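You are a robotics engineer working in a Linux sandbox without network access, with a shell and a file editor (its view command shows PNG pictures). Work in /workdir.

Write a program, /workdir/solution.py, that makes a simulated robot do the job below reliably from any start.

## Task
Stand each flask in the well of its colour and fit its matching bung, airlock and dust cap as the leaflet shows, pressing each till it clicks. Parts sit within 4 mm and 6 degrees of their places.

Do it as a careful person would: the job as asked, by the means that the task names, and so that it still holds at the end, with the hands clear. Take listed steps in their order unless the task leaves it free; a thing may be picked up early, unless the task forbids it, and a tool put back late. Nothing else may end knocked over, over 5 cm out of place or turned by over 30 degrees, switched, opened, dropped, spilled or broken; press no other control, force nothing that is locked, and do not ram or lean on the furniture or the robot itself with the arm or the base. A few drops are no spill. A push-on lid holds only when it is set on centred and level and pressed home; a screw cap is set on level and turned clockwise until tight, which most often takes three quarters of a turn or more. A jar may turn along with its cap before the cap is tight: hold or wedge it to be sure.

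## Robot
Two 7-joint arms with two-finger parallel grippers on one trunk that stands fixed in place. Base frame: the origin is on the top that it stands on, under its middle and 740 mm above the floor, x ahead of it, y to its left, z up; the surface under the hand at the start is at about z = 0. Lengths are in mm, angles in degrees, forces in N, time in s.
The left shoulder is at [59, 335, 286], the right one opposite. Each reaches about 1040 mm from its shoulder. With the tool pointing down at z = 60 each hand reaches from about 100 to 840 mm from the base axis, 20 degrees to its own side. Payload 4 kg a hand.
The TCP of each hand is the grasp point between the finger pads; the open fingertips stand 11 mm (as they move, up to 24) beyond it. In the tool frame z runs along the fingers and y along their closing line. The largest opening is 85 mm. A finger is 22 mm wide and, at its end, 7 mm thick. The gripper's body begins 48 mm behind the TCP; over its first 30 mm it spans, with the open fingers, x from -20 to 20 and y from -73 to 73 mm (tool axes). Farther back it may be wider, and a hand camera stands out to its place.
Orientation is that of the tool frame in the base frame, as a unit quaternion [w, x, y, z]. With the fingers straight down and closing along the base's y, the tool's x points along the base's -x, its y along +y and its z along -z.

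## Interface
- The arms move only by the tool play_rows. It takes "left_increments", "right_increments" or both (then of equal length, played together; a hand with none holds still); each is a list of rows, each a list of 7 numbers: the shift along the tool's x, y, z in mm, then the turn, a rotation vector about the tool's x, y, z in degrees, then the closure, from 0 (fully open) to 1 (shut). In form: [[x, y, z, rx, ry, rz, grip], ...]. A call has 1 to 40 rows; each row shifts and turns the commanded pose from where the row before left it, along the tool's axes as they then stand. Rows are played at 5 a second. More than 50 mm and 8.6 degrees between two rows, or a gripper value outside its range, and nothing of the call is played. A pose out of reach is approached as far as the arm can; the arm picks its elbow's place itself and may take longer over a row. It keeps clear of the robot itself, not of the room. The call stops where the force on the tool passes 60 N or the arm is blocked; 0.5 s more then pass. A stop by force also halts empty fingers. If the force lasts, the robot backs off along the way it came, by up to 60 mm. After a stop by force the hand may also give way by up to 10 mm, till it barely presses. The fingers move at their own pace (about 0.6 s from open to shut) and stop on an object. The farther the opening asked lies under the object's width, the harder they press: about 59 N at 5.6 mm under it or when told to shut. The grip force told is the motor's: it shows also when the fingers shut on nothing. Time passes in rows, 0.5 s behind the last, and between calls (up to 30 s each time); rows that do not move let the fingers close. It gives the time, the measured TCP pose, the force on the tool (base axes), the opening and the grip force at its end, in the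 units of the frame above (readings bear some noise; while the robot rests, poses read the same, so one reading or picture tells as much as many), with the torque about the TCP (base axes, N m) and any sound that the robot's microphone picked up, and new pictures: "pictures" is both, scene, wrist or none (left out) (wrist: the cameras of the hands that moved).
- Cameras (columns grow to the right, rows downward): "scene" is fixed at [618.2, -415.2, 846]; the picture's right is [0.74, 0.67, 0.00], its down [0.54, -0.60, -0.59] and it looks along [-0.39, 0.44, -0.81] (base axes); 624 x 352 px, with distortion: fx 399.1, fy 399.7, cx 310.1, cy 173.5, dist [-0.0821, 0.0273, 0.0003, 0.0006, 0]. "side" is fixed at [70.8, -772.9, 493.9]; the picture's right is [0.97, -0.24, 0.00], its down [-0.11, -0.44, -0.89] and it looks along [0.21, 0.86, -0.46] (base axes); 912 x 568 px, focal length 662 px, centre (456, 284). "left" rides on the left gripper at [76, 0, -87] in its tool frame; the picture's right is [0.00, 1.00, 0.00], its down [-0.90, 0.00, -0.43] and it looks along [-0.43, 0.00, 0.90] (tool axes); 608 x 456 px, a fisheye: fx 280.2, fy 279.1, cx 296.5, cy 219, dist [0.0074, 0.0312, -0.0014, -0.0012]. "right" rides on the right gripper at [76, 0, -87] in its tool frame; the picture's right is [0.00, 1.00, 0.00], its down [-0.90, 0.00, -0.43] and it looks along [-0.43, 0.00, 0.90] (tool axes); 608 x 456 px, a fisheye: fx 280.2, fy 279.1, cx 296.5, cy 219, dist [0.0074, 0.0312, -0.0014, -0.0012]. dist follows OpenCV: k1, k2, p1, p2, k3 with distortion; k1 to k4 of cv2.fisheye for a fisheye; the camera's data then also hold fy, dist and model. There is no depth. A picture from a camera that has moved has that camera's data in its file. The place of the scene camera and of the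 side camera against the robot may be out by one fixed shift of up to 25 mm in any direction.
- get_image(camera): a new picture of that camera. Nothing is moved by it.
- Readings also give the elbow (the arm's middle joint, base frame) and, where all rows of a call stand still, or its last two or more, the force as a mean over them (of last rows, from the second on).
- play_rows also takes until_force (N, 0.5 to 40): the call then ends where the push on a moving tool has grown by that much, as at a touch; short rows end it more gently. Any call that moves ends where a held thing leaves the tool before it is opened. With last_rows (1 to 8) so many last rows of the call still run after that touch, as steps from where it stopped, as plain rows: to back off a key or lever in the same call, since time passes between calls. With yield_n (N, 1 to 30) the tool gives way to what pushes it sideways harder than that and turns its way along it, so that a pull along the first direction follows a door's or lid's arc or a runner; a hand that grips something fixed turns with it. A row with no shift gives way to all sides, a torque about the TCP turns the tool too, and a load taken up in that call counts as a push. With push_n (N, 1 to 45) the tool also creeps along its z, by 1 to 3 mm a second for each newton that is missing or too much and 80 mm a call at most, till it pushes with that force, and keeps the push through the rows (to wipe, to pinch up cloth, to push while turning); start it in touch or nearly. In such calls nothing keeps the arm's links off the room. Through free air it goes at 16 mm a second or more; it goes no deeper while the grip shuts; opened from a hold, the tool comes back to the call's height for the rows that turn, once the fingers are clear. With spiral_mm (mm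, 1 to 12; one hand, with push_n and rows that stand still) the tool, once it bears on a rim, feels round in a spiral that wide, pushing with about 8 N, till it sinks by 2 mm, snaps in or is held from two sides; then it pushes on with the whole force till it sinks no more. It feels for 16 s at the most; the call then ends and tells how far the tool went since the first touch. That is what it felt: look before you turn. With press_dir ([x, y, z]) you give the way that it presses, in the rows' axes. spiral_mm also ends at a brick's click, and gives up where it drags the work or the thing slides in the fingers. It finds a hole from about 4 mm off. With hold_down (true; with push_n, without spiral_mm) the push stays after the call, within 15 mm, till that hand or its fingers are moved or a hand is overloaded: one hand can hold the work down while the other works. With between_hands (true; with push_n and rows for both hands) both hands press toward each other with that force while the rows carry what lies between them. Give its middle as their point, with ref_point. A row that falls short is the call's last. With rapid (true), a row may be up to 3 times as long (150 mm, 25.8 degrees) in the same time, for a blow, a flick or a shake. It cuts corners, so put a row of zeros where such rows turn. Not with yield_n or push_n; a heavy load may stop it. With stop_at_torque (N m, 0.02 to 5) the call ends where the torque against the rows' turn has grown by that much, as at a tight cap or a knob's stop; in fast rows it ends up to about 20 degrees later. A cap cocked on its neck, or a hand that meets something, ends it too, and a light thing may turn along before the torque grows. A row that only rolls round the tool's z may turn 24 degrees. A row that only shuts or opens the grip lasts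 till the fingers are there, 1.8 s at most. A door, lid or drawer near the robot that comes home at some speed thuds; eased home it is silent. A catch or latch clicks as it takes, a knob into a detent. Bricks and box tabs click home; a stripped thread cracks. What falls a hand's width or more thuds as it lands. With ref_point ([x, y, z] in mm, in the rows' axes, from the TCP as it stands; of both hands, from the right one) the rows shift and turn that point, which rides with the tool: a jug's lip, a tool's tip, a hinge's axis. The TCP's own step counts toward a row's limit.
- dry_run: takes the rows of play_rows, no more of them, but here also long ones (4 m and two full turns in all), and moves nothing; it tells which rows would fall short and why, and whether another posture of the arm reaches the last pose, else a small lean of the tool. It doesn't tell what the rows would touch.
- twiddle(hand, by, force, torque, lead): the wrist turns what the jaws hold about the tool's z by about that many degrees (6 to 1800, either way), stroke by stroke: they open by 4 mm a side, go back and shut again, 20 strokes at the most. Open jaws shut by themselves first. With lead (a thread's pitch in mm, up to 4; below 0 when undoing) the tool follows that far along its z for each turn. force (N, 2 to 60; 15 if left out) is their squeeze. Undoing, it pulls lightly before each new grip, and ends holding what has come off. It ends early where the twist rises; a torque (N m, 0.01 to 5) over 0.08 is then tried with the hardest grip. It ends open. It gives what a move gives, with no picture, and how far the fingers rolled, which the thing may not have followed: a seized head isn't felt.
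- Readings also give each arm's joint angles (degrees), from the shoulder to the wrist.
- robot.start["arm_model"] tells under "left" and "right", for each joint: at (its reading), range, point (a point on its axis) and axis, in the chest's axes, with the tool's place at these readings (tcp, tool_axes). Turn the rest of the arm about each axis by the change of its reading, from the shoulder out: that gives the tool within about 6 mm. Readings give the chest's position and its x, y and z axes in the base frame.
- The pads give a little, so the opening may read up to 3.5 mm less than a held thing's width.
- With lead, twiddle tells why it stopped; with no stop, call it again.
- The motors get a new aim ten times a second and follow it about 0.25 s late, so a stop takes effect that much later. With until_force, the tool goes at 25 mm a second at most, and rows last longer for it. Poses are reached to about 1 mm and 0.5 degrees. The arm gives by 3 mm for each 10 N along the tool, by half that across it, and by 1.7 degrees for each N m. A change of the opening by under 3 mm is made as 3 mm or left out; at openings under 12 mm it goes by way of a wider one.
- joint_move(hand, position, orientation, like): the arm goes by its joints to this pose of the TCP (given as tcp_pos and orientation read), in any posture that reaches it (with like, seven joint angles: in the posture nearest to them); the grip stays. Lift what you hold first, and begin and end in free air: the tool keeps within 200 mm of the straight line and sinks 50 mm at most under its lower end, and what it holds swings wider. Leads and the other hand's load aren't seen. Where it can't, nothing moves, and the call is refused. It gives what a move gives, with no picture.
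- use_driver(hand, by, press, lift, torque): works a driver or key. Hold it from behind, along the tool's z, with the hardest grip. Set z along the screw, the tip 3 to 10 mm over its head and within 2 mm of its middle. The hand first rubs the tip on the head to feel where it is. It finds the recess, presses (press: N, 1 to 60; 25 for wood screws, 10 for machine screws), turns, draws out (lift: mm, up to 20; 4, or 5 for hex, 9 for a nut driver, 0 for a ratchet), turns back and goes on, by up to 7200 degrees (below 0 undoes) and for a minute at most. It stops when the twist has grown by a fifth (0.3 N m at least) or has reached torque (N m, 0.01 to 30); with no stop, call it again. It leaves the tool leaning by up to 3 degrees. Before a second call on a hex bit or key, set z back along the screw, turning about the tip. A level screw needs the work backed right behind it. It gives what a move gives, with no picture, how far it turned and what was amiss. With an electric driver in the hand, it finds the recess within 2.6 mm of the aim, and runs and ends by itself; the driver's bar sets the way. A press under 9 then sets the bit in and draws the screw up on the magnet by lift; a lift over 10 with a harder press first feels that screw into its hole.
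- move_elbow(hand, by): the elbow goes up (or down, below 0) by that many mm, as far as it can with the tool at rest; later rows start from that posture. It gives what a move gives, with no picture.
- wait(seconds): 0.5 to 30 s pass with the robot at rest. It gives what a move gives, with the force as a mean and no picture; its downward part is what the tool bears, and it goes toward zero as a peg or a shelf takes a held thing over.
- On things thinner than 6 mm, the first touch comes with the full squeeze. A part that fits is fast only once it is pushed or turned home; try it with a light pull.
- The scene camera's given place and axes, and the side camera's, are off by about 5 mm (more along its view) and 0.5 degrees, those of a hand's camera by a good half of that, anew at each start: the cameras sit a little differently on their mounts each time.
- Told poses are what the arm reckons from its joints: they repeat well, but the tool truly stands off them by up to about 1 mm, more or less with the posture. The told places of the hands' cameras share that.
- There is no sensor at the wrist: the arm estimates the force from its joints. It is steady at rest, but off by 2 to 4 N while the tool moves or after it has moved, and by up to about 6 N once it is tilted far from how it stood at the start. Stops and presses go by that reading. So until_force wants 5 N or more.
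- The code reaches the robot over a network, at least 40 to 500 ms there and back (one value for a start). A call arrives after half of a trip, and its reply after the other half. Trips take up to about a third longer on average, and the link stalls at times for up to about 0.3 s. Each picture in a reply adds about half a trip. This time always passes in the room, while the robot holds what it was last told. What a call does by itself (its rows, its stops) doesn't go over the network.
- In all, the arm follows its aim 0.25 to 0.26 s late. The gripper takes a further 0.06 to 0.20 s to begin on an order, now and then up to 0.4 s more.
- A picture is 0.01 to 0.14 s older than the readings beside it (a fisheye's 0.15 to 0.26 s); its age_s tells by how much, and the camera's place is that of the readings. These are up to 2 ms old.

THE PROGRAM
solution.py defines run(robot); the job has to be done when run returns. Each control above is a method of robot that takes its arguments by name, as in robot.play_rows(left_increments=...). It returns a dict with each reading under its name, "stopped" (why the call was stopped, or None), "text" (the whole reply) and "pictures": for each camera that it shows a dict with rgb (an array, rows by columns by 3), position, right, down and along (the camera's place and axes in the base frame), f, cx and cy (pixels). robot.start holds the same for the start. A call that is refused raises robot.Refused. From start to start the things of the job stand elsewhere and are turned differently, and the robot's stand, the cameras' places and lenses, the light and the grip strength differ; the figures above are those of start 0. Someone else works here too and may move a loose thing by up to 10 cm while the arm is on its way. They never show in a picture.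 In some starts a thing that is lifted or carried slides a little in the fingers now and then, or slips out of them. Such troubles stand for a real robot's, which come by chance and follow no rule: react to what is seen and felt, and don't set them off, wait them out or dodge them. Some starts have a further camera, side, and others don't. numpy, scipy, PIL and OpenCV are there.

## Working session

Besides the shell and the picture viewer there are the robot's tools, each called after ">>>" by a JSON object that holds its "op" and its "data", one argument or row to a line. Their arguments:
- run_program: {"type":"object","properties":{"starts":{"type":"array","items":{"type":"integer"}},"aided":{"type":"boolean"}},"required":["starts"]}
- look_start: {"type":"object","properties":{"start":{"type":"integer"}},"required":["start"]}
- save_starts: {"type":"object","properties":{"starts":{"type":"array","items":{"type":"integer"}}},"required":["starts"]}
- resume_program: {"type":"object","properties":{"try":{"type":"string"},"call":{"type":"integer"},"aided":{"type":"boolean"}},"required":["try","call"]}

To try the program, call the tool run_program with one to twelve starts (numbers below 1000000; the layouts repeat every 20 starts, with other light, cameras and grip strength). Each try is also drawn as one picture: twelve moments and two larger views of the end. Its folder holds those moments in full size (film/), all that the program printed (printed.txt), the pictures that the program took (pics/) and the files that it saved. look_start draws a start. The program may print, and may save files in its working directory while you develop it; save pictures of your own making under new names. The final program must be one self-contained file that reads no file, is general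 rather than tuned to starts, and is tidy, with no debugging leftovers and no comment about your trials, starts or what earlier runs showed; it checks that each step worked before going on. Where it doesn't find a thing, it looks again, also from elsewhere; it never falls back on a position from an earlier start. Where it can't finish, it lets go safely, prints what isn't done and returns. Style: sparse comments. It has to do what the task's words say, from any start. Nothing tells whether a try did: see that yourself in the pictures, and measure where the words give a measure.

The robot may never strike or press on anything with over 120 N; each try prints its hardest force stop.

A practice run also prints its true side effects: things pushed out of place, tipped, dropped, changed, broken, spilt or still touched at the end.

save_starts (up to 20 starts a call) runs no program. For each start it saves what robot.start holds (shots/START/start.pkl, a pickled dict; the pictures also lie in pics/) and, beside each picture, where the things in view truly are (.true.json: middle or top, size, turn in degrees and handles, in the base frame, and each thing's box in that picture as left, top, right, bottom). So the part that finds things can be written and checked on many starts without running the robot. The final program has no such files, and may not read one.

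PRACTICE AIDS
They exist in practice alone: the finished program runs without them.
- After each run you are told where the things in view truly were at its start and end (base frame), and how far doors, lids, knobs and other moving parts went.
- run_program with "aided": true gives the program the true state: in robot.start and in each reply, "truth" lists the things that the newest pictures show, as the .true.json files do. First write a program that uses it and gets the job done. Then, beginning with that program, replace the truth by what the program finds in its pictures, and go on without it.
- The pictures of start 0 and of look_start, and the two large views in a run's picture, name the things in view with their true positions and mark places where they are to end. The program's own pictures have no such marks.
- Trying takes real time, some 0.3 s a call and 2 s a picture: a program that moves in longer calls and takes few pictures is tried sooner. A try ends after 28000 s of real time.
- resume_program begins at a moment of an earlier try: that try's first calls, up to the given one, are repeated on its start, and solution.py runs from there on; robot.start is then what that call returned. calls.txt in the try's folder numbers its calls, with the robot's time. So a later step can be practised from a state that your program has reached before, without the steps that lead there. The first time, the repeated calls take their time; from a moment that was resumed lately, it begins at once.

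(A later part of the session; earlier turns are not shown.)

```bash
cd /workdir && cat src/45_planning.py src/25_things.py
```

```text
# ---------------------------------------------------------------- planning grasps

HOVER = 75.0
ROLLS = turn(2, np.arange(0, 360, 15))
FINGER_ROOM = {8.0: 0.0, 5.0: 1.0, 3.0: 3.0}   # room left beside a part by the open fingers: its cost


@dataclass(frozen=True, eq=False)
class Grasp:
    part: Part       # in the tool's frame
    width: float
    cost: float

    @property
    def endwise(self):
        return abs(self.part.axis[1]) > 0.7


@dataclass(frozen=True, eq=False)
class Stance:
    """A pose of the tool in which it holds a part, with a clear way straight up."""
    grasp: Grasp
    position: np.ndarray
    rot: np.ndarray
    opening: float
    cost: float
    posture: np.ndarray = None   # at hovering height


def pad_contact(part, disc):
    """How long a line of the disc surely lies between the pads, and the middle of that line."""
    radius, low, high = disc
    line = part.at(np.arange(low + 0.25, high, 0.5))
    shifted = line + np.array([(2, 0, 0), (-2, 0, 0), (0, 0, 1.5), (0, 0, -1.5)])[:, None]
    depth = fingertip_reach(2 * radius) - shifted[..., 2]
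    inside = (np.abs(shifted[..., 0]) < PAD_HALF_WIDTH) & (depth > 0) & (depth < PAD_LENGTH)
    return inside.sum(1).min() / 2, line[inside.any(0)].mean(0) if inside.any() else line[0]


def fouls(part, width, solids):
    """Whether the tool, shut on a part, comes too near to the part's wider sections or to solids in the tool's frame."""
    balls = tool_balls(width)
    own = [Cylinder(part.at(low), part.at(high), radius - 3.5 * (radius < width / 2 + 0.4)) for radius, low, high in part.kind.body]
    return clearance(own + solids, balls[:, :3], balls[:, 3], table=-np.inf) < 2.5


@functools.cache
def grasps_of(kind):
    """All sound ways to hold a kind, cheapest first."""
    found = []
    for disc, slant in itertools.product(kind.grips, np.arange(-165, 181, 15)):
        radius, low, high = disc
        axis, tip, span = turn(1, 180 - slant) @ UP, fingertip_reach(2 * radius), (high - low) / 2
        xs = np.arange(-4, 5) * (2 + span * abs(axis[0]) / 4)
        for x, depth in itertools.product(xs, np.arange(-span * abs(axis[2]) // 1, 22 + span * abs(axis[2]), 1.5 + span / 15)):
            part = Part(kind, "", np.array([x, 0, tip - depth]) + (kind.middle - low - span) * axis, axis)
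            contact, middle = pad_contact(part, disc)
            if contact >= 5 and not fouls(part, 2 * radius, []):
                lever = abs((part.centre - middle) @ axis) * abs(axis[0]) if kind is FLASK else 0
                cost = 50 / contact + 0.03 * middle[0] ** 2 + 0.04 * abs(tip - 12 - middle[2]) + 4 * lever / contact + radius / 6
                found += [Grasp(part, 2 * radius, cost)] * bool(cost < 22)
    if kind is not FLASK:
        found += [Grasp(Part(kind, "", np.array([0, side * (kind.middle - kind.length / 2), fingertip_reach(kind.length) - depth]),
                             np.array([0.0, side, 0])), kind.length, 12 + 30 / depth) for side in (-1, 1) for depth in (5, 8, 11)]
    return sorted(found, key=lambda grasp: grasp.cost)


def below(part):
    """The solids on which a part sits when fitted, wherever it is now."""
    under = KINDS[:KINDS.index(part.kind)]
    return [solid for kind in under for solid in
            replace(part, kind=kind, centre=part.at(kind.seat + kind.middle - part.kind.seat)).solids()]


@functools.cache
def fitting_grasps(kind):
    return [replace(grasp, cost=grasp.cost + 0.5 * (angle_between(grasp.part.axis, -UP) / 40) ** 2) for grasp in grasps_of(kind)
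            if not grasp.endwise and grasp.part.axis[2] < 0.3 and not fouls(grasp.part, grasp.width, below(grasp.part))]


def stances(part, grasps, ground, solids, avoid=()):
    """Clear stances at a part, about cheapest first, one for each way the tool can be turned."""
    held = np.array([[grasp.part.centre, grasp.part.axis] for grasp in grasps])
    rots = frame_along(part.axis) @ ROLLS @ transposed(frame_along(held[:, 1]))[:, None]
    positions = part.centre - apply(rots, held[:, None, 0])
    tilts = angle_between(rots[..., 2], -UP)
    costs = np.array([grasp.cost for grasp in grasps])[:, None] + (tilts / 40) ** 2
    for position, rot in avoid:
        costs = costs + 6 * (norm(positions - position) < 25) * (np.einsum("...ij,ij", rots, rot) > 2.85)
    for i, grasp in enumerate(grasps):
        tips = grid((-11, 11), (-grasp.width / 2, grasp.width / 2), [fingertip_reach(grasp.width)])
        costs[i, (placed(tips, positions[i], rots[i])[..., 2].min(-1) < max(part.skin()[:, 2].min() - 10, 1.5)) | (tilts[i] > 106)] = np.inf
    order = np.column_stack(np.unravel_index(np.argsort(costs, axis=None), costs.shape))[:np.isfinite(costs).sum()]
    solids = [solid for solid in solids if solid.distance(part.centre[None])[0] < 480]
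    done = set()

    def gap(balls, position, rot, others, heights):
        centres = placed(balls, position + np.multiply.outer(heights, UP), rot)
        low = clearance(ground, centres[0], balls[:, 3], most=4) + 1.5
        return low if low < 3.5 else clearance(others, centres.reshape(-1, 3), np.tile(balls[:, 3], len(heights)), 12, -np.inf) + 1

    for i, j in order:
        grasp, position, rot = grasps[i], positions[i, j], rots[i, j]
        key = (j, grasp.width, *np.round(held[i, 1], 2))
        if key in done:
            continue
        shut = gap(tool_balls(grasp.width), position, rot, solids, [0.0])
        if shut < 3.5:
            continue
        for room, cost in FINGER_ROOM.items():
            opening = min(grasp.width + 2 * room, FULL_OPENING)
            wide = gap(tool_balls(opening), position, rot, solids + part.solids(shrink=3), [0, 8, 18, 32, 50, HOVER])
            if wide >= 3.5:
                done.add(key)
                yield Stance(grasp, position, rot, opening, costs[i, j] + cost + 12 / (min(shut, wide) - 1))
                break


def reached(arm, options, solids, start):
    """The cheapest of the stances, with the posture for it, when the arm comes from a posture; or None."""
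    if not options:
        return None
    positions, rots = np.array([s.position for s in options]), np.array([s.rot for s in options])
    low, high = arm.postures(positions, rots), arm.postures(positions + HOVER * UP, rots)
    costs = np.array([s.cost for s in options])[:, None] + (arm.strain(low) + arm.strain(high)) / 40
    costs = np.nan_to_num(costs + np.abs(high - start).max(-1) / 90 + (np.abs(high - low).max(-1) / 25) ** 2, nan=np.inf, posinf=np.inf)
    for i, j in np.column_stack(np.unravel_index(np.argsort(costs, axis=None), costs.shape))[:min(np.isfinite(costs).sum(), 120)]:
        if np.abs(high[i, j] - low[i, j]).max() < 60 and arm.gap(np.array([low[i, j], high[i, j]]), solids, BODY_BALLS).min() > 6:
            return replace(options[i], cost=costs[i, j], posture=high[i, j])
    return None


class Planner:
    """Finds a hand, and its stances, to take one part and put it somewhere."""

    def __init__(self, scene, part, hands, avoid=()):
        self.part, self.hands, self.avoid = part, hands, avoid
        self.ground = scene.supports[:1]
        self.things = [solid for solid in scene.solids(without=[part.key]) if solid is not self.ground[0]]
        self.solids = self.things + hands[0].arm.column + hands[0].other.arm.column
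        self.on_top = [solid for key, other in scene.parts.items() if key != part.key for solid in other.solids(shrink=4)]

    def buried(self):
        return clearance(self.on_top, (self.part.skin() + np.multiply.outer([8, 20, 40], UP)[:, None]).reshape(-1, 3), 0.0, table=-np.inf) < 0

    def room(self, hand):
        """What an arm has to keep off while the other one is parked."""
        other = hand.other.arm
        return self.ground + self.things + other.column + other.solids(other.parked, FULL_OPENING)

    def can_take(self):
        picks = list(itertools.islice(stances(self.part, grasps_of(self.part.kind), self.ground, self.solids), 30))
        return any(reached(hand.arm, picks, self.room(hand), hand.posture) for hand in self.hands)

    def placing(self, hand, goal):
        """A stance in which a hand puts what it holds at the goal, or None."""
        return reached(hand.arm, list(stances(goal, [hand.grasp], self.ground, self.solids)), self.room(hand), hand.posture)

    def best(self, grasps, goal):
        """The cheapest (hand, pick, place), or None."""
        best, least, found = None, np.inf, 0
        places = functools.cache(lambda grasp: list(stances(goal, [grasp], self.ground, self.solids)))
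        for pick in stances(self.part, grasps, self.ground, self.solids, self.avoid):
            if found > 24 or pick.cost + pick.grasp.cost > least + 3:
                break
            for hand in self.hands if places(pick.grasp) else ():
                take = reached(hand.arm, [pick], self.room(hand), hand.posture)
                if take is not None and take.cost + min(place.cost for place in places(pick.grasp)) < least:
                    place = reached(hand.arm, places(pick.grasp), self.room(hand), take.posture)
                    if place is not None and take.cost + place.cost < least:
                        best, least = (hand, take, place), take.cost + place.cost
                found += take is not None and best is not None
        return best


# ---------------------------------------------------------------- the things of the job

COLOURS = ("yellow", "green", "red")
BOARD_TOP, RACK_TOP, STAND_TOP = 9.0, 26.0, 45.0
WELL_PITCH, WELL_RADIUS, MARK_OFFSET, MARK_HALF = 88.0, 29.6, -38.0, np.array([31.0, 5.0])
BOARD_HALF, STAND_HALF = np.array([310.0, 130.0]), np.array([135.0, 45.0])
LEAFLET_HALF_WIDTH, LEAFLET_RUN, LEAFLET_HEIGHT = 210.0, 140.0, 265.0


@dataclass(frozen=True, eq=False)
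class Kind:
    """A round part. Heights run along its axis from the end that goes in; discs are (radius, from, to)."""
    name: str
    length: float
    middle: float
    body: tuple      # discs that bound it
    painted: tuple   # discs that show its colour
    grips: tuple     # discs that the fingers may take
    rims: tuple      # circles (radius, height) that show as edges
    flanks: tuple    # pairs of circles between which its side shows as an edge
    rests: tuple     # (tilt, height of its middle) in which it lies still
    seat: float      # z of its lower end when fitted
    entry: float     # how deep it goes in

    @property
    def extent(self):
        return max(np.hypot(radius, end - self.middle) for radius, *ends in self.painted for end in ends)

    def hang(self, rise):
        """How far its lowest point lies under its middle when the axis has this z."""
        return np.max([radius * np.sqrt(np.maximum(1 - rise ** 2, 0)) + (self.middle - end) * rise
                       for radius, *ends in self.body for end in ends], axis=0)


FLASK = Kind(
    "flask", length=122, middle=45, seat=27, entry=18, rests=((0, 45), (92, 28)),
    body=((29.2, 0, 78), (26.5, 78, 92), (21, 92, 103), (16, 103, 122)),
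    painted=((25.3, 4, 84.5), (29.3, 27, 67.5)), grips=((16, 103, 122), (29, 24, 72)),
    rims=((24.8, 84.5), (29.3, 67.5), (29.3, 60), (29.3, 34.5), (29.3, 27), (25.5, 4), (16, 122), (11, 122)),
    flanks=(((29, 2), (29, 27)), ((29.3, 27), (29.3, 67.5)), ((26, 70), (24.8, 84.5)), ((26, 5), (26, 27)),
            ((26, 88), (16, 103)), ((16, 103), (16, 122))))
BUNG = Kind(
    "bung", length=27, middle=15, seat=137, entry=12, rests=((0, 15), (63, 14.7), (90, 15.5), (180, 12)),
    body=((9.5, 0, 3), (11, 3, 12), (15.5, 12, 27)), painted=((10.5, 0, 12), (15.5, 12, 27)), grips=((15.5, 12, 27),),
    rims=((15.5, 27), (5, 27), (15.5, 12), (9.5, 0), (5, 0)), flanks=(((15.5, 12), (15.5, 27)), ((11, 3), (11, 12))))
AIRLOCK = Kind(
    "airlock", length=60, middle=37, seat=148, entry=16, rests=((90, 15), (180, 23)),
    body=((4.5, 0, 16), (15, 18, 60)), painted=((4.5, 0, 16), (10.5, 16, 21), (13, 18.5, 21), (15, 21, 60)),
    grips=((15, 21, 60),), rims=((15, 60), (15, 21), (10, 16), (3.5, 0)), flanks=(((15, 21), (15, 60)), ((4.5, 2), (4.5, 16))))
CAP = Kind(
    "dust cap", length=14, middle=7, seat=199, entry=9, rests=((0, 7), (90, 18.5), (180, 7)),
    body=((18.5, 0, 14),), painted=((18.5, 0, 14),), grips=((18.5, 0, 14),),
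    rims=((18.5, 14), (18.5, 0), (15.5, 0)), flanks=(((18.5, 0), (18.5, 14)),))
KINDS = (FLASK, BUNG, AIRLOCK, CAP)


@dataclass(frozen=True, eq=False)
class Part:
    kind: Kind
    colour: str
    centre: np.ndarray
    axis: np.ndarray

    key = property(lambda self: (self.kind, self.colour))

    def __str__(self):
        return f"{self.colour} {self.kind.name}"

    def at(self, height):
        """The point of its axis at this height over its lower end."""
        return self.centre + np.multiply.outer(np.asarray(height) - self.kind.middle, self.axis)

    def moved(self, position, rot):
        return replace(self, centre=position + rot @ self.centre, axis=rot @ self.axis)

    def seen_from(self, position, rot):
        return self.moved(-position @ rot, rot.T)

    def reversed(self):
        return replace(self, axis=-self.axis)

    def solids(self, shrink=0.0):
        return [Cylinder(self.at(low), self.at(high), radius - shrink) for radius, low, high in self.kind.body]

    def balls(self):
        """Balls that cover it."""
        return np.array([(*self.at(height), 1.15 * radius) for radius, low, high in self.kind.body
                         for height in np.linspace(low, high, int((high - low) / radius) + 2)])

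    def skin(self):
        """Points all over its surface."""
        ring = heading(np.arange(0, 360, 22.5)) @ frame_along(self.axis).T
        return np.vstack([self.at(height) + radius * ring for radius, low, high in self.kind.body
                          for height in np.linspace(low, high, int((high - low) / 12) + 2)])


@dataclass(frozen=True)
class Spot:
    """Where something lies on the table."""
    x: float
    y: float
    yaw: float

    rot = property(lambda self: turn(2, self.yaw))

    def point(self, local):
        return np.asarray(local, float) @ self.rot.T + [self.x, self.y, 0]

    def local(self, points):
        return (points - [self.x, self.y, 0]) @ self.rot

    def box(self, centre, half):
        return Box(self.point(centre), half, self.rot)
```

```bash
cd /workdir && cat src/10_geometry.py src/20_robot_model.py
```

```text
"""Stands three flasks in their wells and fits each with its bung, airlock and dust cap.

Lengths are in mm, forces in N; angles are in degrees unless a name says otherwise.
"""
import collections
import functools
import itertools
from dataclasses import dataclass, field, replace

import cv2
import numpy as np
from scipy import ndimage, optimize
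from scipy.spatial.transform import Rotation

UP = np.array([0.0, 0.0, 1.0])


# ---------------------------------------------------------------- geometry

def norm(v):
    return np.sqrt(np.einsum("...i,...i", v, v))


def unit(v):
    v = np.asarray(v, float)
    return v / np.maximum(norm(v), 1e-12)[..., None]


def turn(axis, degrees):
    """Rotation matrices about the x (0), y (1) or z (2) axis."""
    a = np.radians(np.asarray(degrees, float))
    i, j = (axis + 1) % 3, (axis + 2) % 3
    m = np.zeros(a.shape + (3, 3))
    m[..., axis, axis] = 1
    m[..., i, i] = m[..., j, j] = np.cos(a)
    m[..., j, i] = np.sin(a)
    m[..., i, j] = -np.sin(a)
    return m


def rotvec(radians):
    return Rotation.from_rotvec(radians).as_matrix()


def apply(rot, v):
    return np.einsum("...ij,...j->...i", rot, v)


def transposed(rot):
    return np.swapaxes(rot, -1, -2)


def heading(yaw, tilt=90.0):
    return (turn(2, yaw) @ turn(1, tilt))[..., 2]


def angle_between(a, b):
    return np.degrees(np.arccos(np.clip(np.einsum("...i,...i", unit(a), unit(b)), -1, 1)))


def yaw_of(v):
    return np.degrees(np.arctan2(v[..., 1], v[..., 0]))


def frame_along(axis):
    """Axes whose z is the given one and whose y is level."""
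    return turn(2, yaw_of(axis)) @ turn(1, angle_between(axis, UP))


def least_turn(start, end):
    return rotvec(unit(np.cross(start, end)) * np.radians(angle_between(start, end)))


def tool_down(yaw=0.0, lean=0.0):
    """Fingers down; at yaw 0 the camera is on the robot's side, and a lean points the fingers away from it."""
    return turn(2, yaw) @ turn(1, 180.0 - np.asarray(lean, float))


def grid(*ranges):
    return np.stack(np.meshgrid(*ranges, indexing="ij"), -1).reshape(-1, len(ranges)).astype(float)


def box_distance(excess):
    return norm(np.maximum(excess, 0)) + np.minimum(excess.max(-1), 0)


class Box:
    def __init__(self, centre, half, rot=np.eye(3)):
        self.centre, self.half, self.rot = np.array(centre, float), np.array(half, float), rot
        self.reach = norm(self.half)

    def distance(self, points):
        return box_distance(np.abs((points - self.centre) @ self.rot) - self.half)


class Wedge(Box):
    """A box less what lies above its diagonal, which rises along its own y."""

    def distance(self, points):
        local = (points - self.centre) @ self.rot
        above = local @ unit([0, -self.half[2], self.half[1]])
        return np.maximum(box_distance(np.abs(local) - self.half), above)


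class Cylinder:
    def __init__(self, start, end, radius):
        start, end = np.array(start, float), np.array(end, float)
        self.centre, self.axis = (start + end) / 2, unit(end - start)
        self.half, self.radius = norm(end - start) / 2, radius
        self.reach = np.hypot(self.half, radius)

    def distance(self, points):
        offset = points - self.centre
        along = offset @ self.axis
        across = np.sqrt(np.maximum(np.einsum("...i,...i", offset, offset) - along ** 2, 0)) - self.radius
        along = np.abs(along) - self.half
        return np.hypot(np.maximum(along, 0), np.maximum(across, 0)) + np.minimum(np.maximum(along, across), 0)


class Balls:
    def __init__(self, centres, radii):
        self.centres, self.radii = centres, radii
        self.centre = centres.mean(0)
        self.reach = (norm(centres - self.centre) + radii).max()

    def distance(self, points):
        square = (points ** 2).sum(-1)[..., None] - 2 * points @ self.centres.T + (self.centres ** 2).sum(-1)
        return (np.sqrt(np.maximum(square, 0)) - self.radii).min(-1)


class Voxels:
    def __init__(self, points, step):
        self.step, self.corner = step, points.min(0) - 15 * step
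        cells = np.round((points - self.corner) / step).astype(int)
        empty = np.ones(cells.max(0) + 16, bool)
        empty[tuple(cells.T)] = False
        self.field = step * (ndimage.distance_transform_edt(empty) - ndimage.distance_transform_edt(~empty))
        self.centre = points.mean(0)
        self.reach = norm(points - self.centre).max()

    def distance(self, points):
        return ndimage.map_coordinates(self.field, np.moveaxis((points - self.corner) / self.step, -1, 0), order=1, mode="nearest")


def clearance(solids, centres, radii, most=40.0, table=0.0):
    """Least gap of each set of balls (..., n, 3) to the solids and the table, capped at most."""
    gaps = np.minimum(centres[..., 2] - radii - table, most).reshape(-1)
    points = centres.reshape(-1, 3)
    radii = np.broadcast_to(radii, centres.shape[:-1]).reshape(-1)
    square = np.einsum("ij,ij->i", points, points)
    for solid in solids:
        away = square - 2 * points @ solid.centre + solid.centre @ solid.centre
        near = np.flatnonzero(away < (solid.reach + radii + most) ** 2)
        gaps[near] = np.minimum(gaps[near], solid.distance(points[near]) - radii[near])
    return gaps.reshape(centres.shape[:-1]).min(-1)


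# ---------------------------------------------------------------- the robot's body

PAD_LENGTH, PAD_HALF_WIDTH, FULL_OPENING = 37.5, 11.0, 85.0
CAMERA_IN_TOOL = np.array([76.0, 0.0, -87.0])
MAST = [
    Cylinder([0, 0, 0], [0, 0, 46], 47),
    Box([0, 0, 62], [42, 32, 18]),
    Box([-5, 0, 93], [80, 25, 13]),
    Cylinder([-5, 0, 90], [-260, 0, 900], 27),
]


def fingertip_reach(opening):
    """How far the fingertips stand beyond the TCP."""
    return np.sqrt(57.5 ** 2 - (np.asarray(opening) / 2 - 5.7) ** 2) - 33.0


def finger_balls(opening):
    """Both fingers with their links, as balls (x, y, z, radius) in the tool frame."""
    face, tip = opening / 2, fingertip_reach(opening)
    balls = []
    for x in (-10, -3.5, 3.5, 10):
        balls += [(x, face + 1, tip - z, 1) for z in (1, 7, 14, 21, 28, 36)] + [(x, face + 6, tip - z, 1) for z in (1, 7)]
    balls += [(x, face + 10.5, tip - z, 3) for x in (-5, 0, 5) for z in (9, 15, 21, 27, 34)]
    knuckle, root = np.array([face + 26, tip - 51]), np.array([55 + 7 * min(1, opening / 60), -63.5 - 0.28 * opening])
    for x in (-6.5, 6.5):
        balls += [(x, face + 9, tip - 42, 7), (x, face + 17, tip - 48, 7)]
        balls += [(x, *(knuckle + share * (root - knuckle)), 7.5) for share in (0, 0.25, 0.5, 0.75, 1)]
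    for x, share in itertools.product((-12, 12), (0.0, 0.3, 0.6)):
        balls.append((x, face + 7 + share * (6 - face), tip - 45 - share * (tip + 32), 7.5))
    balls = np.array(balls, float)
    return np.vstack([balls, balls * [1, -1, 1, 1]])


BODY_BALLS = np.array(
    [(0, y, -64, 18) for y in (-20, 0, 20)] + [(0, y, -84, 21) for y in (-24, 0, 24)]
    + [(20 * np.cos(a), 20 * np.sin(a), -111, 19) for a in np.arange(8) * np.pi / 4]
    + [(0, 0, z, 41) for z in (-135, -165, -195, -225)] + [(0, 0, -265, 52), (0, 0, -310, 60)]
    + [(-44, y, z, 15) for y in (-7, 7) for z in (-89, -109)]
    + [(82, 0, -97, 21), (54, 0, -113, 12)] + [(x, y, -151, 20) for x, y in ((66, -30), (66, 0), (66, 30), (44, -22), (44, 22))],
    float)


@functools.lru_cache(64)
def tool_balls(opening):
    return np.vstack([finger_balls(opening), BODY_BALLS])


def rough_tool_balls(opening):
    tip = fingertip_reach(opening)
    finger = [(opening / 2 + 5, tip - 9, 15), (opening / 2 + 6, tip - 28, 15), (opening / 2 + 17, tip - 50, 22), (50, -72, 27)]
    return np.vstack([BODY_BALLS, [(0, side * y, z, radius) for side in (-1, 1) for y, z, radius in finger]])


def placed(balls, position, rot):
    """Centres of balls that ride with poses (...,), as (..., n, 3)."""
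    return position[..., None, :] + balls[:, :3] @ transposed(rot)


class Arm:
    """Kinematics of one arm. A posture is seven joint angles; the third one picks the elbow's place."""

    LINK_RADII = np.array([56, 54, 54, 58, 68, 52, 48, 48], float)

    def __init__(self, model, chest):
        points = np.vstack([model["point"], model["tcp"]]) + chest
        axes = unit(model["axis"])
        for i, angle in enumerate(model["at"]):
            back = rotvec(-np.radians(angle) * axes[i])
            points[i + 1:] = points[i] + (points[i + 1:] - points[i]) @ back.T
            axes[i + 1:] = axes[i + 1:] @ back.T
        self.sign = np.sign(axes[:, 1] + axes[:, 2])
        self.low, self.high = np.array(model["range"]).T
        self.shoulder = np.array([*points[0, :2], points[1, 2]])
        self.upper = np.array([0, points[2, 1] - points[0, 1], points[3, 2] - points[1, 2]])
        self.fore = np.array([0, points[4, 1] - points[2, 1], points[5, 2] - points[3, 2]])
        self.hand = points[7, 2] - points[5, 2]
        self.side = np.sign(self.shoulder[1])
        self.parked = np.array([20 * self.side * self.sign[0], -25, 0, 70, 0, 100, 0])
        foot = self.shoulder * [1, 1, 0]
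        self.column = [Cylinder(foot, foot + 240 * UP, 47.5), Balls(self.shoulder[None], np.array([70.0]))]

    def forward(self, posture):
        """TCP, tool axes, elbow and wrist."""
        q = np.moveaxis(np.asarray(posture) * self.sign, -1, 0)
        rot = turn(2, q[0]) @ turn(1, q[1])
        elbow = self.shoulder + apply(rot, self.upper)
        rot = rot @ turn(2, q[2]) @ turn(1, q[3])
        wrist = elbow + apply(rot, self.fore)
        rot = rot @ turn(2, q[4]) @ turn(1, q[5]) @ turn(2, q[6] + 180)
        return wrist + self.hand * rot[..., 2], rot, elbow, wrist

    def inverse(self, position, rot, swivel, flip):
        """Postures with the elbow up; flip (+1 or -1) is the side to which the wrist bends. NaN out of reach."""
        goal = position - self.hand * rot[..., 2] - self.shoulder
        q3 = np.radians(swivel * self.sign[2])
        (_, o1, l1), (_, o2, l2) = self.upper, self.fore
        a, b = 2 * l1 * l2, 2 * o1 * l2 * np.sin(q3)
        c = norm(goal) ** 2 - o1 ** 2 - o2 ** 2 - l1 ** 2 - l2 ** 2 - 2 * o1 * o2 * np.cos(q3)
        with np.errstate(invalid="ignore"):
            q3, q4 = np.broadcast_arrays(np.degrees(q3), np.degrees(np.arctan2(b, a) + np.arccos(c / np.hypot(a, b))))
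            bend = turn(2, q3) @ turn(1, q4)
            v = self.upper + apply(bend, self.fore)
            ahead = np.sqrt(goal[..., 0] ** 2 + goal[..., 1] ** 2 - v[..., 1] ** 2)
        q1 = np.degrees(np.arctan2(goal[..., 1], goal[..., 0]) - np.arctan2(v[..., 1], ahead))
        q2 = np.degrees(np.arctan2(ahead, goal[..., 2]) - np.arctan2(v[..., 0], v[..., 2]))
        w = transposed(turn(2, q1) @ turn(1, q2) @ bend) @ rot
        q5 = np.degrees(np.arctan2(flip * w[..., 1, 2], flip * w[..., 0, 2]))
        q6 = flip * np.degrees(np.arccos(np.clip(w[..., 2, 2], -1, 1)))
        q7 = np.degrees(np.arctan2(flip * w[..., 2, 1], -flip * w[..., 2, 0])) - 180
        posture = np.stack(np.broadcast_arrays(q1, q2, q3, q4, q5, q6, q7), -1) * self.sign
        return (posture + 180) % 360 - 180

    def slack(self, posture):
        """How far a posture is from the nearest joint's end."""
        return np.nan_to_num(np.minimum(posture - self.low, self.high - posture).min(-1), nan=-999)

    def link_centres(self, elbow, wrist):
        upper = [self.shoulder + s * (elbow - self.shoulder) for s in (0.25, 0.45, 0.65, 0.83, 1.0)]
        return np.stack(upper + [elbow + s * (wrist - elbow) for s in (0.28, 0.52, 0.76)], -2)

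    def solids(self, posture, opening):
        position, rot, elbow, wrist = self.forward(posture)
        balls = rough_tool_balls(opening)
        return [Balls(self.link_centres(elbow, wrist), self.LINK_RADII), Balls(placed(balls, position, rot), balls[:, 3])]

    def gap(self, posture, solids, balls):
        """Least gap of the arm, and of the balls that ride with its tool, to the solids and to the arm itself."""
        position, rot, elbow, wrist = self.forward(posture)
        tool, links = placed(balls, position, rot), self.link_centres(elbow, wrist)
        to_upper_arm = norm(tool[..., None, :] - links[..., None, :4, :]) - self.LINK_RADII[:4] - balls[:, 3:]
        return np.min([clearance(solids + self.column, tool, balls[:, 3]),
                       clearance(solids, links, self.LINK_RADII) - 10,
                       to_upper_arm.min((-1, -2))], axis=0)

    def postures(self, position, rot):
        """All tried ways to reach poses (...,), as (..., ways, 7)."""
        swivel, flip = grid(np.arange(-75, 76, 15), (1, -1)).T
        return self.inverse(position[..., None, :], rot[..., None, :, :], swivel, flip)

    def strain(self, posture):
        """A cost for awkward postures: near a joint's end, with a straight wrist or elbow, or with the elbow far out."""
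        slack = self.slack(posture)
        cost = np.maximum(25 - slack, 0) * 3 + np.maximum(25 - np.abs(posture[..., 5]), 0) * 2 + np.abs(posture[..., 2]) * 0.3
        return np.where(slack > 5, cost + np.maximum(75 - posture[..., 3], 0), np.inf)

    def raised(self, posture, height):
        position, rot = self.forward(posture)[:2]
        return self.inverse(position + np.multiply.outer(height, UP), rot, posture[2], np.sign(posture[5]))

    def route(self, start, goal, solids, balls, margin=14.0):
        """Postures to pass on a clear way from start to goal, or None."""
        ends = self.gap(np.array([start, goal]), solids, balls)

        def clear(a, b):
            steps = np.linspace(a, b, int(np.abs(b - a).max() / 2) + 2)
            near_ends = [gap - 1 + 0.5 * np.abs(steps - end).max(-1) for gap, end in zip(ends, (start, goal))]
            needed = np.minimum(np.minimum(*near_ends), margin)
            return all((self.gap(steps[part], solids, balls) >= needed[part]).all()
                       for part in (slice(2, None, 5), slice(None)) if len(steps[part]))

        def exits(end):
            return [end] + [q for q in self.raised(end, np.array([60.0, 130, 220])) if self.slack(q) > 3
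                            and np.abs(q - end).max() < 70 and clear(end, q)]

        def duration(path):
            return sum(np.abs(b - a).max() + 15 for a, b in zip(path, path[1:]))

        if clear(start, goal):
            return [goal]
        pairs = sorted(itertools.product(exits(start), exits(goal)), key=lambda pair: duration([start, *pair, goal]))
        paths = [[a, b] for a, b in pairs]
        random = np.random.default_rng(0)
        for spread in np.linspace(10, 50, 240):
            a, b = pairs[random.integers(len(pairs))]
            via = a + (b - a) * random.uniform(0, 1, 7) + random.normal(0, spread, 7) * [1, 0.6, 0.6, 0.6, 1, 1, 0.5]
            if self.slack(via) > 8 and via[1] < 70:
                paths.append([a, via, b])
        for path in paths:
            if self.gap(np.array(path[1:-1] or [goal]), solids, balls)[0] >= (margin if len(path) > 2 else -np.inf) \
                    and all(clear(a, b) for a, b in zip(path, path[1:])):
                return [q for q in path if q is not start and q is not goal] + [goal]
        return None
```

```bash
cd /workdir && cat src/30_vision.py src/35_fitting.py
```

```text
# ---------------------------------------------------------------- pictures

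BOARD_COLOUR = np.array([0.80, 0.70, 0.555])


def ramp(value, zero, one):
    return np.clip((value - zero) / (one - zero), 0, 1)


class Camera:
    """What is learnt of a hand's camera: its colour balance and how it sits on its mount."""

    def __init__(self):
        self.gain = np.array([1.05, 1.04, 1.03]) / 255
        self.mount = np.zeros(6)
        self.doubt = np.repeat([3.0, 0.35], 3)


class View:
    def __init__(self, camera, picture, robot=()):
        self.camera, self.picture, self.robot = camera, picture, list(robot)
        self.told = np.array(picture["position"], float)
        self.told_axes = Rotation.from_matrix(np.column_stack([picture[k] for k in ("right", "down", "along")])).as_matrix()
        self.layers = {}

    origin = property(lambda self: self.told + self.told_axes @ self.camera.mount[:3])
    axes = property(lambda self: self.told_axes @ rotvec(np.radians(self.camera.mount[3:])))

    def project(self, points):
        lens = self.picture
        local = ((points - self.origin) @ self.axes).astype(np.float32)
        across = np.maximum(np.hypot(local[..., 0], local[..., 1]), 1e-6)
        angle = np.arctan2(across, local[..., 2])
        scale = angle * np.polyval(np.float32([*lens["dist"][3::-1], 1]), np.minimum(angle, 1.3) ** 2) / across
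        return local[..., 0] * scale * lens["f"] + lens["cx"], local[..., 1] * scale * lens["fy"] + lens["cy"]

    def sharpness(self, point):
        """From 0 to 1, how much this view can tell about a place."""
        offset = point - self.origin
        return ramp(unit(offset) @ self.told_axes[:, 2], 0.4, 0.6) * np.minimum(1, 340 / norm(offset)) ** 3

    def sample(self, points, *names):
        """The layers' values where the points show; zero outside the picture."""
        count = points[..., 0].size
        maps = [np.resize(m, (count // 512 + 1, 512)) for m in self.project(points.reshape(-1, 3))]
        self.layers = self.layers or self.classify()
        values = [cv2.remap(self.layers[name], *maps, cv2.INTER_LINEAR).reshape(maps[0].size, -1)[:count] for name in names]
        return [v.reshape(points.shape) / np.float32(20000) if name == "rgb" else v.reshape(points.shape[:-1]) / np.float32(255)
                for name, v in zip(names, values)]

    def classify(self):
        sharp = self.picture["rgb"] * np.float32(self.camera.gain)
        soft = cv2.GaussianBlur(sharp, (0, 0), 0.7)
        hue, saturation, value = cv2.split(cv2.cvtColor(soft, cv2.COLOR_RGB2HSV))
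        red, green, blue = cv2.split(soft)
        hue = (hue + 60) % 360 - 60
        vivid = ramp(saturation * value, 0.035, 0.07)
        lit = ramp(value, 0.12, 0.2)

        def hues(low, high, edge):
            return ramp(hue, low - edge, low + edge) * ramp(hue, high + edge, high - edge)

        layers = {
            "red": hues(-30, 17, 4) * ramp(saturation, 0.22, 0.36) * ramp(red - green, 0.06, 0.11),
            "green": hues(58, 158, 6) * ramp(saturation, 0.12, 0.2) * vivid * ramp(green - red, 0.0, 0.025),
            "yellow": hues(28, 56, 4) * ramp((2 * green - red - blue) / (green + 0.25), 0.11, 0.19) * ramp(saturation, 0.35, 0.5),
            "cloth": hues(162, 197, 5) * ramp(saturation, 0.25, 0.4) * ramp(green - red, 0.02, 0.05),
            "paper": ramp(saturation, 0.22, 0.15) * ramp(value, 0.3, 0.45) * ramp(red - blue, -0.03, 0.0),
            "pale": ramp(saturation, 0.55, 0.2) * lit,
        }
        layers["paint"] = np.minimum(sum(layers[name] for name in COLOURS), 1)
        coloured = np.maximum(layers["paint"], layers["cloth"])
        layers["slate"] = ramp(blue - red, -0.02, 0.01) * ramp(value, 0.05, 0.12) * (1 - coloured)
        layers["wood"] = hues(21, 50, 4) * ramp(saturation, 0.18, 0.26) * lit * (1 - coloured)
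        layers["seen"] = np.maximum(lit, coloured)
        layers["matt"] = layers["seen"] * (1 - 0.7 * layers["paper"] * (1 - coloured))
        return {name: np.uint8(layer * 255) for name, layer in layers.items()} | {"rgb": np.uint16(sharp * 20000)}


# ---------------------------------------------------------------- fitting parts to pictures

def miss(kind, centre, axis, points, directions):
    """How far rays pass outside the coloured outline of parts (..., 3), as (..., rays); negative inside."""
    middle = points.mean(0)
    points, directions, centre, axis = (np.float32(v) for v in (points - middle, directions, centre - middle, axis))
    cos = axis @ directions.T
    sin = np.sqrt(np.maximum(1 - cos ** 2, 1e-5))
    up = axis @ points.T - (axis * centre).sum(-1)[..., None]
    ahead = (points * directions).sum(-1) - centre @ directions.T
    along = (up - cos * ahead) / sin
    across = ((axis @ np.cross(points, directions).T - np.cross(axis, centre) @ directions.T) / sin) ** 2
    cos = np.maximum(np.abs(cos), 0.02)
    gap = np.float32(np.inf)
    for radius, low, high in kind.painted:
        beyond = np.abs(along - ((low + high) / 2 - kind.middle) * sin) - (high - low) / 2 * sin
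        stretched = (np.maximum(beyond, 0) / cos) ** 2
        size = np.sqrt(across + stretched)
        rim = (size - radius) * (size + 1e-3) / (np.sqrt(across + stretched / cos ** 2) + 1e-3)
        gap = np.minimum(gap, np.maximum(rim, beyond - radius * cos))
    return gap


def screen(view, centre, radius, step):
    """A square of points through the centre that faces the camera, and its two axes."""
    axes = frame_along(centre - view.origin)[:, :2].T
    ticks = np.arange(-radius, radius + step / 2, step)
    return (centre + grid(ticks, ticks) @ axes).reshape(len(ticks), len(ticks), 3), axes


def unhidden(view, points, solids):
    middle = points.mean(0)
    steps = np.arange(20, max(norm(view.origin - middle) - 30, 21), 12.0)[:, None]
    line, spread = middle + unit(view.origin - middle) * steps, norm(points - middle).max()
    near = [solid for solid in [*solids, *view.robot] if solid.distance(line).min() < spread]
    return clearance(near, points[:, None] + unit(view.origin - points)[:, None] * steps, 0.0, most=0.0) > -1


class Rays:
    """Rays past a place, each with its vote for or against a part of a colour."""

    def __init__(self, views, colour, centre, radius, step, solids=(), known=(), labelled=False):
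        rays = [np.zeros((0, 9))]
        for view in views:
            if view.sharpness(centre) < 0.1:
                continue
            points = screen(view, centre, radius, step)[0].reshape(-1, 3)
            points = points[norm(points - centre) < radius]
            directions = unit(points - view.origin)
            own, wood, paper, seen = view.sample(points, colour, "wood", "paper", "seen")
            against = wood + 0.5 * np.maximum(seen - own - wood - paper, 0) + paper * (0.1 if labelled else 0.5)
            weight = view.sharpness(centre) * step ** 2 * unhidden(view, points, solids)
            for other in known:
                weight = weight * (miss(other.kind, other.centre, other.axis, points, directions) > 1.5)
            rays.append(np.column_stack([points, directions, own * weight, against * weight, seen * weight])[seen * weight > 0])
        rays = np.random.default_rng(0).permutation(np.vstack(rays))
        self.points, self.directions, (self.own, self.against, self.seen) = rays[:, :3], rays[:, 3:6], np.float32(rays[:, 6:].T)
        self.step = step

    def gain(self, kind, centres, axes, count):
        inside = np.clip(0.5 - miss(kind, centres, axes, self.points[:count], self.directions[:count]) / self.step, 0, 1)
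        return inside @ (self.own - self.against)[:count]

    def match(self, part):
        """From 0 to 1, how well the part's outline and the patch of its colour agree; and the area in sight."""
        if len(self.points) == 0:
            return 0.0, 0.0
        gap = miss(part.kind, part.centre, part.axis, self.points, self.directions)
        inside = np.clip(0.5 - gap / self.step, 0, 1)
        spill = ((1 - inside) * (gap < 9)) @ self.own
        return float(inside @ self.own / (inside @ (self.own + self.against) + spill + 20)), float(inside @ self.seen)


def rough_fit(rays, part, spread, swing, frame=np.eye(3), count=400):
    """Random search round a guess; spread (mm) and swing (degrees) are given along the frame's axes."""
    random = np.random.default_rng(0)
    centres, axes = part.centre[None], part.axis[None]
    for shrink in (1, 0.45, 0.25, 0.12, 0.06):
        parents = random.integers(len(centres), size=count)
        turns = random.normal(size=(count, 3)) * np.radians(swing) * shrink ** 1.4
        shifts = random.normal(size=(count, 3)) * spread * shrink ** 0.7
        centres = np.vstack([centres, centres[parents] + shifts @ frame.T])
        axes = np.vstack([axes, apply(rotvec(turns @ frame.T), axes[parents])])
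        centres[:, 2] = np.maximum(centres[:, 2], part.kind.hang(axes[:, 2]) - 3)
        best = np.argsort(-rays.gain(part.kind, centres, axes, int(1300 / shrink ** 0.4)))[:max(3, int(30 * shrink))]
        centres, axes, count = centres[best], axes[best], max(count * 2 // 3, 60)
    return replace(part, centre=centres[0], axis=axes[0])


def wires(view, part, solids):
    """Points of the part's rims and flanks that the view has in sight, their outward normals and their weights."""
    kind = part.kind
    ring = heading(np.arange(0, 360, 7.5)) @ frame_along(part.axis).T
    points, tangents, outward = [], [], []
    for radius, height in kind.rims:
        radial = ring[::1 if radius > 12 else 2]
        points.append(part.at(height) + radius * radial)
        tangents.append(np.cross(part.axis, radial) * radius * 2 * np.pi / len(radial))
        outward.append(radial)
    for ((r0, h0), (r1, h1)), sign in itertools.product(kind.flanks, (-1, 1)):
        count = int((h1 - h0) / 2.5) + 1
        shares = (np.arange(count) + 0.5) / count
        to_camera = view.origin - part.at(h0)
        to_camera -= to_camera @ part.axis * part.axis
        lean = min(r0 / max(norm(to_camera), 1e-6), 1)
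        radial = lean * unit(to_camera) + sign * np.sqrt(1 - lean ** 2) * np.cross(part.axis, unit(to_camera))
        points.append(part.at(h0 + shares * (h1 - h0)) + np.outer(r0 + shares * (r1 - r0), radial))
        tangents.append(np.tile(((h1 - h0) * part.axis + (r1 - r0) * radial) / count * (lean < 1), (count, 1)))
        outward.append(np.tile(radial, (count, 1)))
    points, tangents, outward = np.vstack(points), np.vstack(tangents), np.vstack(outward)
    back = unit(view.origin - points)
    normals = np.cross(tangents, back)
    normals *= np.sign((normals * outward).sum(-1))[:, None]
    itself = [Cylinder(part.at(low), part.at(high), radius) for radius, low, high in kind.painted]
    way = points[:, None] + back[:, None] * np.array([1.5, 3, 5, 8, 12, 17, 23, 30, 40, 50, 65, 80])[:, None]
    sight = (np.min([solid.distance(way) for solid in itself], (0, 2)) > -0.3) & unhidden(view, points, solids)
    weights = norm(normals) * sight * view.sharpness(part.centre)
    return points[weights > 0.02], unit(normals[weights > 0.02]), weights[weights > 0.02]


G0, BASE, FBASE, POW = 0.05, 0.25, 0.7, 2


class Edges:
    """For each wire point, how much the pictures look like an edge at offsets (mm) along its normal."""

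    def __init__(self, views, part, reach, solids):
        self.step = 0.3 if reach < 4 else 0.5
        self.offsets = np.arange(-reach - 4, reach + 4, self.step)
        rows = [np.zeros((0, 8 + len(self.offsets)))]
        for view in views:
            points, normals, weights = wires(view, part, solids) if view.sharpness(part.centre) > 0.1 else ([], [], [])
            if len(points) == 0:
                continue
            pixel = max(norm(part.centre - view.origin) / view.picture["f"], 0.15 * reach)
            own, rgb, seen = view.sample(points[:, None] + normals[:, None] * self.offsets[:, None], part.colour, "rgb", "seen")
            slope = ndimage.gaussian_filter1d(rgb, 0.6 * pixel / self.step, axis=1, order=1, mode="nearest") * pixel / self.step
            slope = norm(slope) / (norm(rgb) + 0.25)
            half = max(int(2.5 * pixel / self.step), 1)
            inner, outer = (ndimage.correlate1d(own, np.repeat(side, [half, 1, half]) / half, mode="nearest")
                            for side in ([1, 0, 0], [0, 0, 1]))
            gap = miss(part.kind, part.centre, part.axis, points, unit(points - view.origin))[:, None]
            suits = np.where(gap > 1, 0.5, np.where(gap > -1, np.maximum(inner - outer, 0), np.maximum(inner, outer)))
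            floor = FBASE if part.kind is FLASK else BASE
            response = slope / (slope + G0) * (floor + (1 - floor) * suits)
            weights = weights * (seen[:, len(self.offsets) // 2 - half] > 0.3)
            levers = np.radians(np.cross(points - part.centre, normals))
            rows.append(np.column_stack([normals, levers, weights, np.full(len(points), pixel), response]))
        rows = np.vstack(rows)
        self.slopes, self.weights, self.pixels, self.response = rows[:, :6], rows[:, 6], rows[:, 7], rows[:, 8:]

    def score(self, changes):
        """Summed response after small changes (..., shift and turn) of the pose."""
        cells = np.clip(np.rint((changes @ self.slopes.T - self.offsets[0]) / self.step), 0, len(self.offsets) - 1).astype(int)
        return self.response[np.arange(len(self.weights)), cells] @ self.weights

    def nearest(self, change):
        """How far the nearest edge lies from each point after a change, and how far to trust that."""
        now = found = self.slopes @ change
        for _ in range(2):
            window = np.exp(-0.5 * ((self.offsets - found[:, None]) / (1.3 * self.pixels[:, None])) ** 2)
            share = self.response ** (2 * POW) * window + 1e-12
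            found = share @ self.offsets / share.sum(1)
        strength = (self.response * share).sum(1) / share.sum(1)
        return found - now, self.weights * strength ** 2 / (1 + ((found - now) / self.pixels) ** 2) / (self.pixels ** 2 + 0.3)


def fine_fit(part, views, spread, swing, frame=np.eye(3), solids=(), reaches=(5, 2.5)):
    """Moves a part onto the edges in the views, and tells how clear those are.

    The guess holds to within spread (mm) and swing (degrees) along the frame's axes.
    """
    doubt = np.concatenate([np.broadcast_to(spread, 3), np.broadcast_to(swing, 3)]) + 1e-3
    both = np.kron(np.eye(2), frame)
    random, total, fit, clarity = np.random.default_rng(0), np.zeros(6), part, 0.0
    for reach in reaches:
        edges = Edges(views, fit, reach, solids)
        if edges.weights.sum() < 15:
            return part, 0.0
        edges.slopes = edges.slopes @ both
        scale = np.minimum(doubt, np.repeat([reach / 2, np.degrees(reach / part.kind.extent) / 1.5], 3))
        best = np.zeros((1, 6))
        for shrink in (1, 0.6, 0.35, 0.2):
            tries = np.vstack([best, best[random.integers(len(best), size=300)] + random.normal(size=(300, 6)) * scale * shrink])
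            best = tries[np.argsort(0.5 * (((total + tries) / doubt) ** 2).sum(-1) - edges.score(tries))[:10]]
        change = best[0]
        for _ in range(4):
            errors, weights = edges.nearest(change)
            change = change + np.linalg.solve(edges.slopes.T * weights @ edges.slopes + np.diag(doubt ** -2.0),
                                              edges.slopes.T @ (weights * errors) - (total + change) / doubt ** 2)
        total, clarity = total + change, edges.score(change) / edges.weights.sum()
        shift, twist = (both @ change).reshape(2, 3)
        fit = replace(fit, centre=fit.centre + shift, axis=rotvec(np.radians(twist)) @ fit.axis)
    return fit, float(clarity)
```

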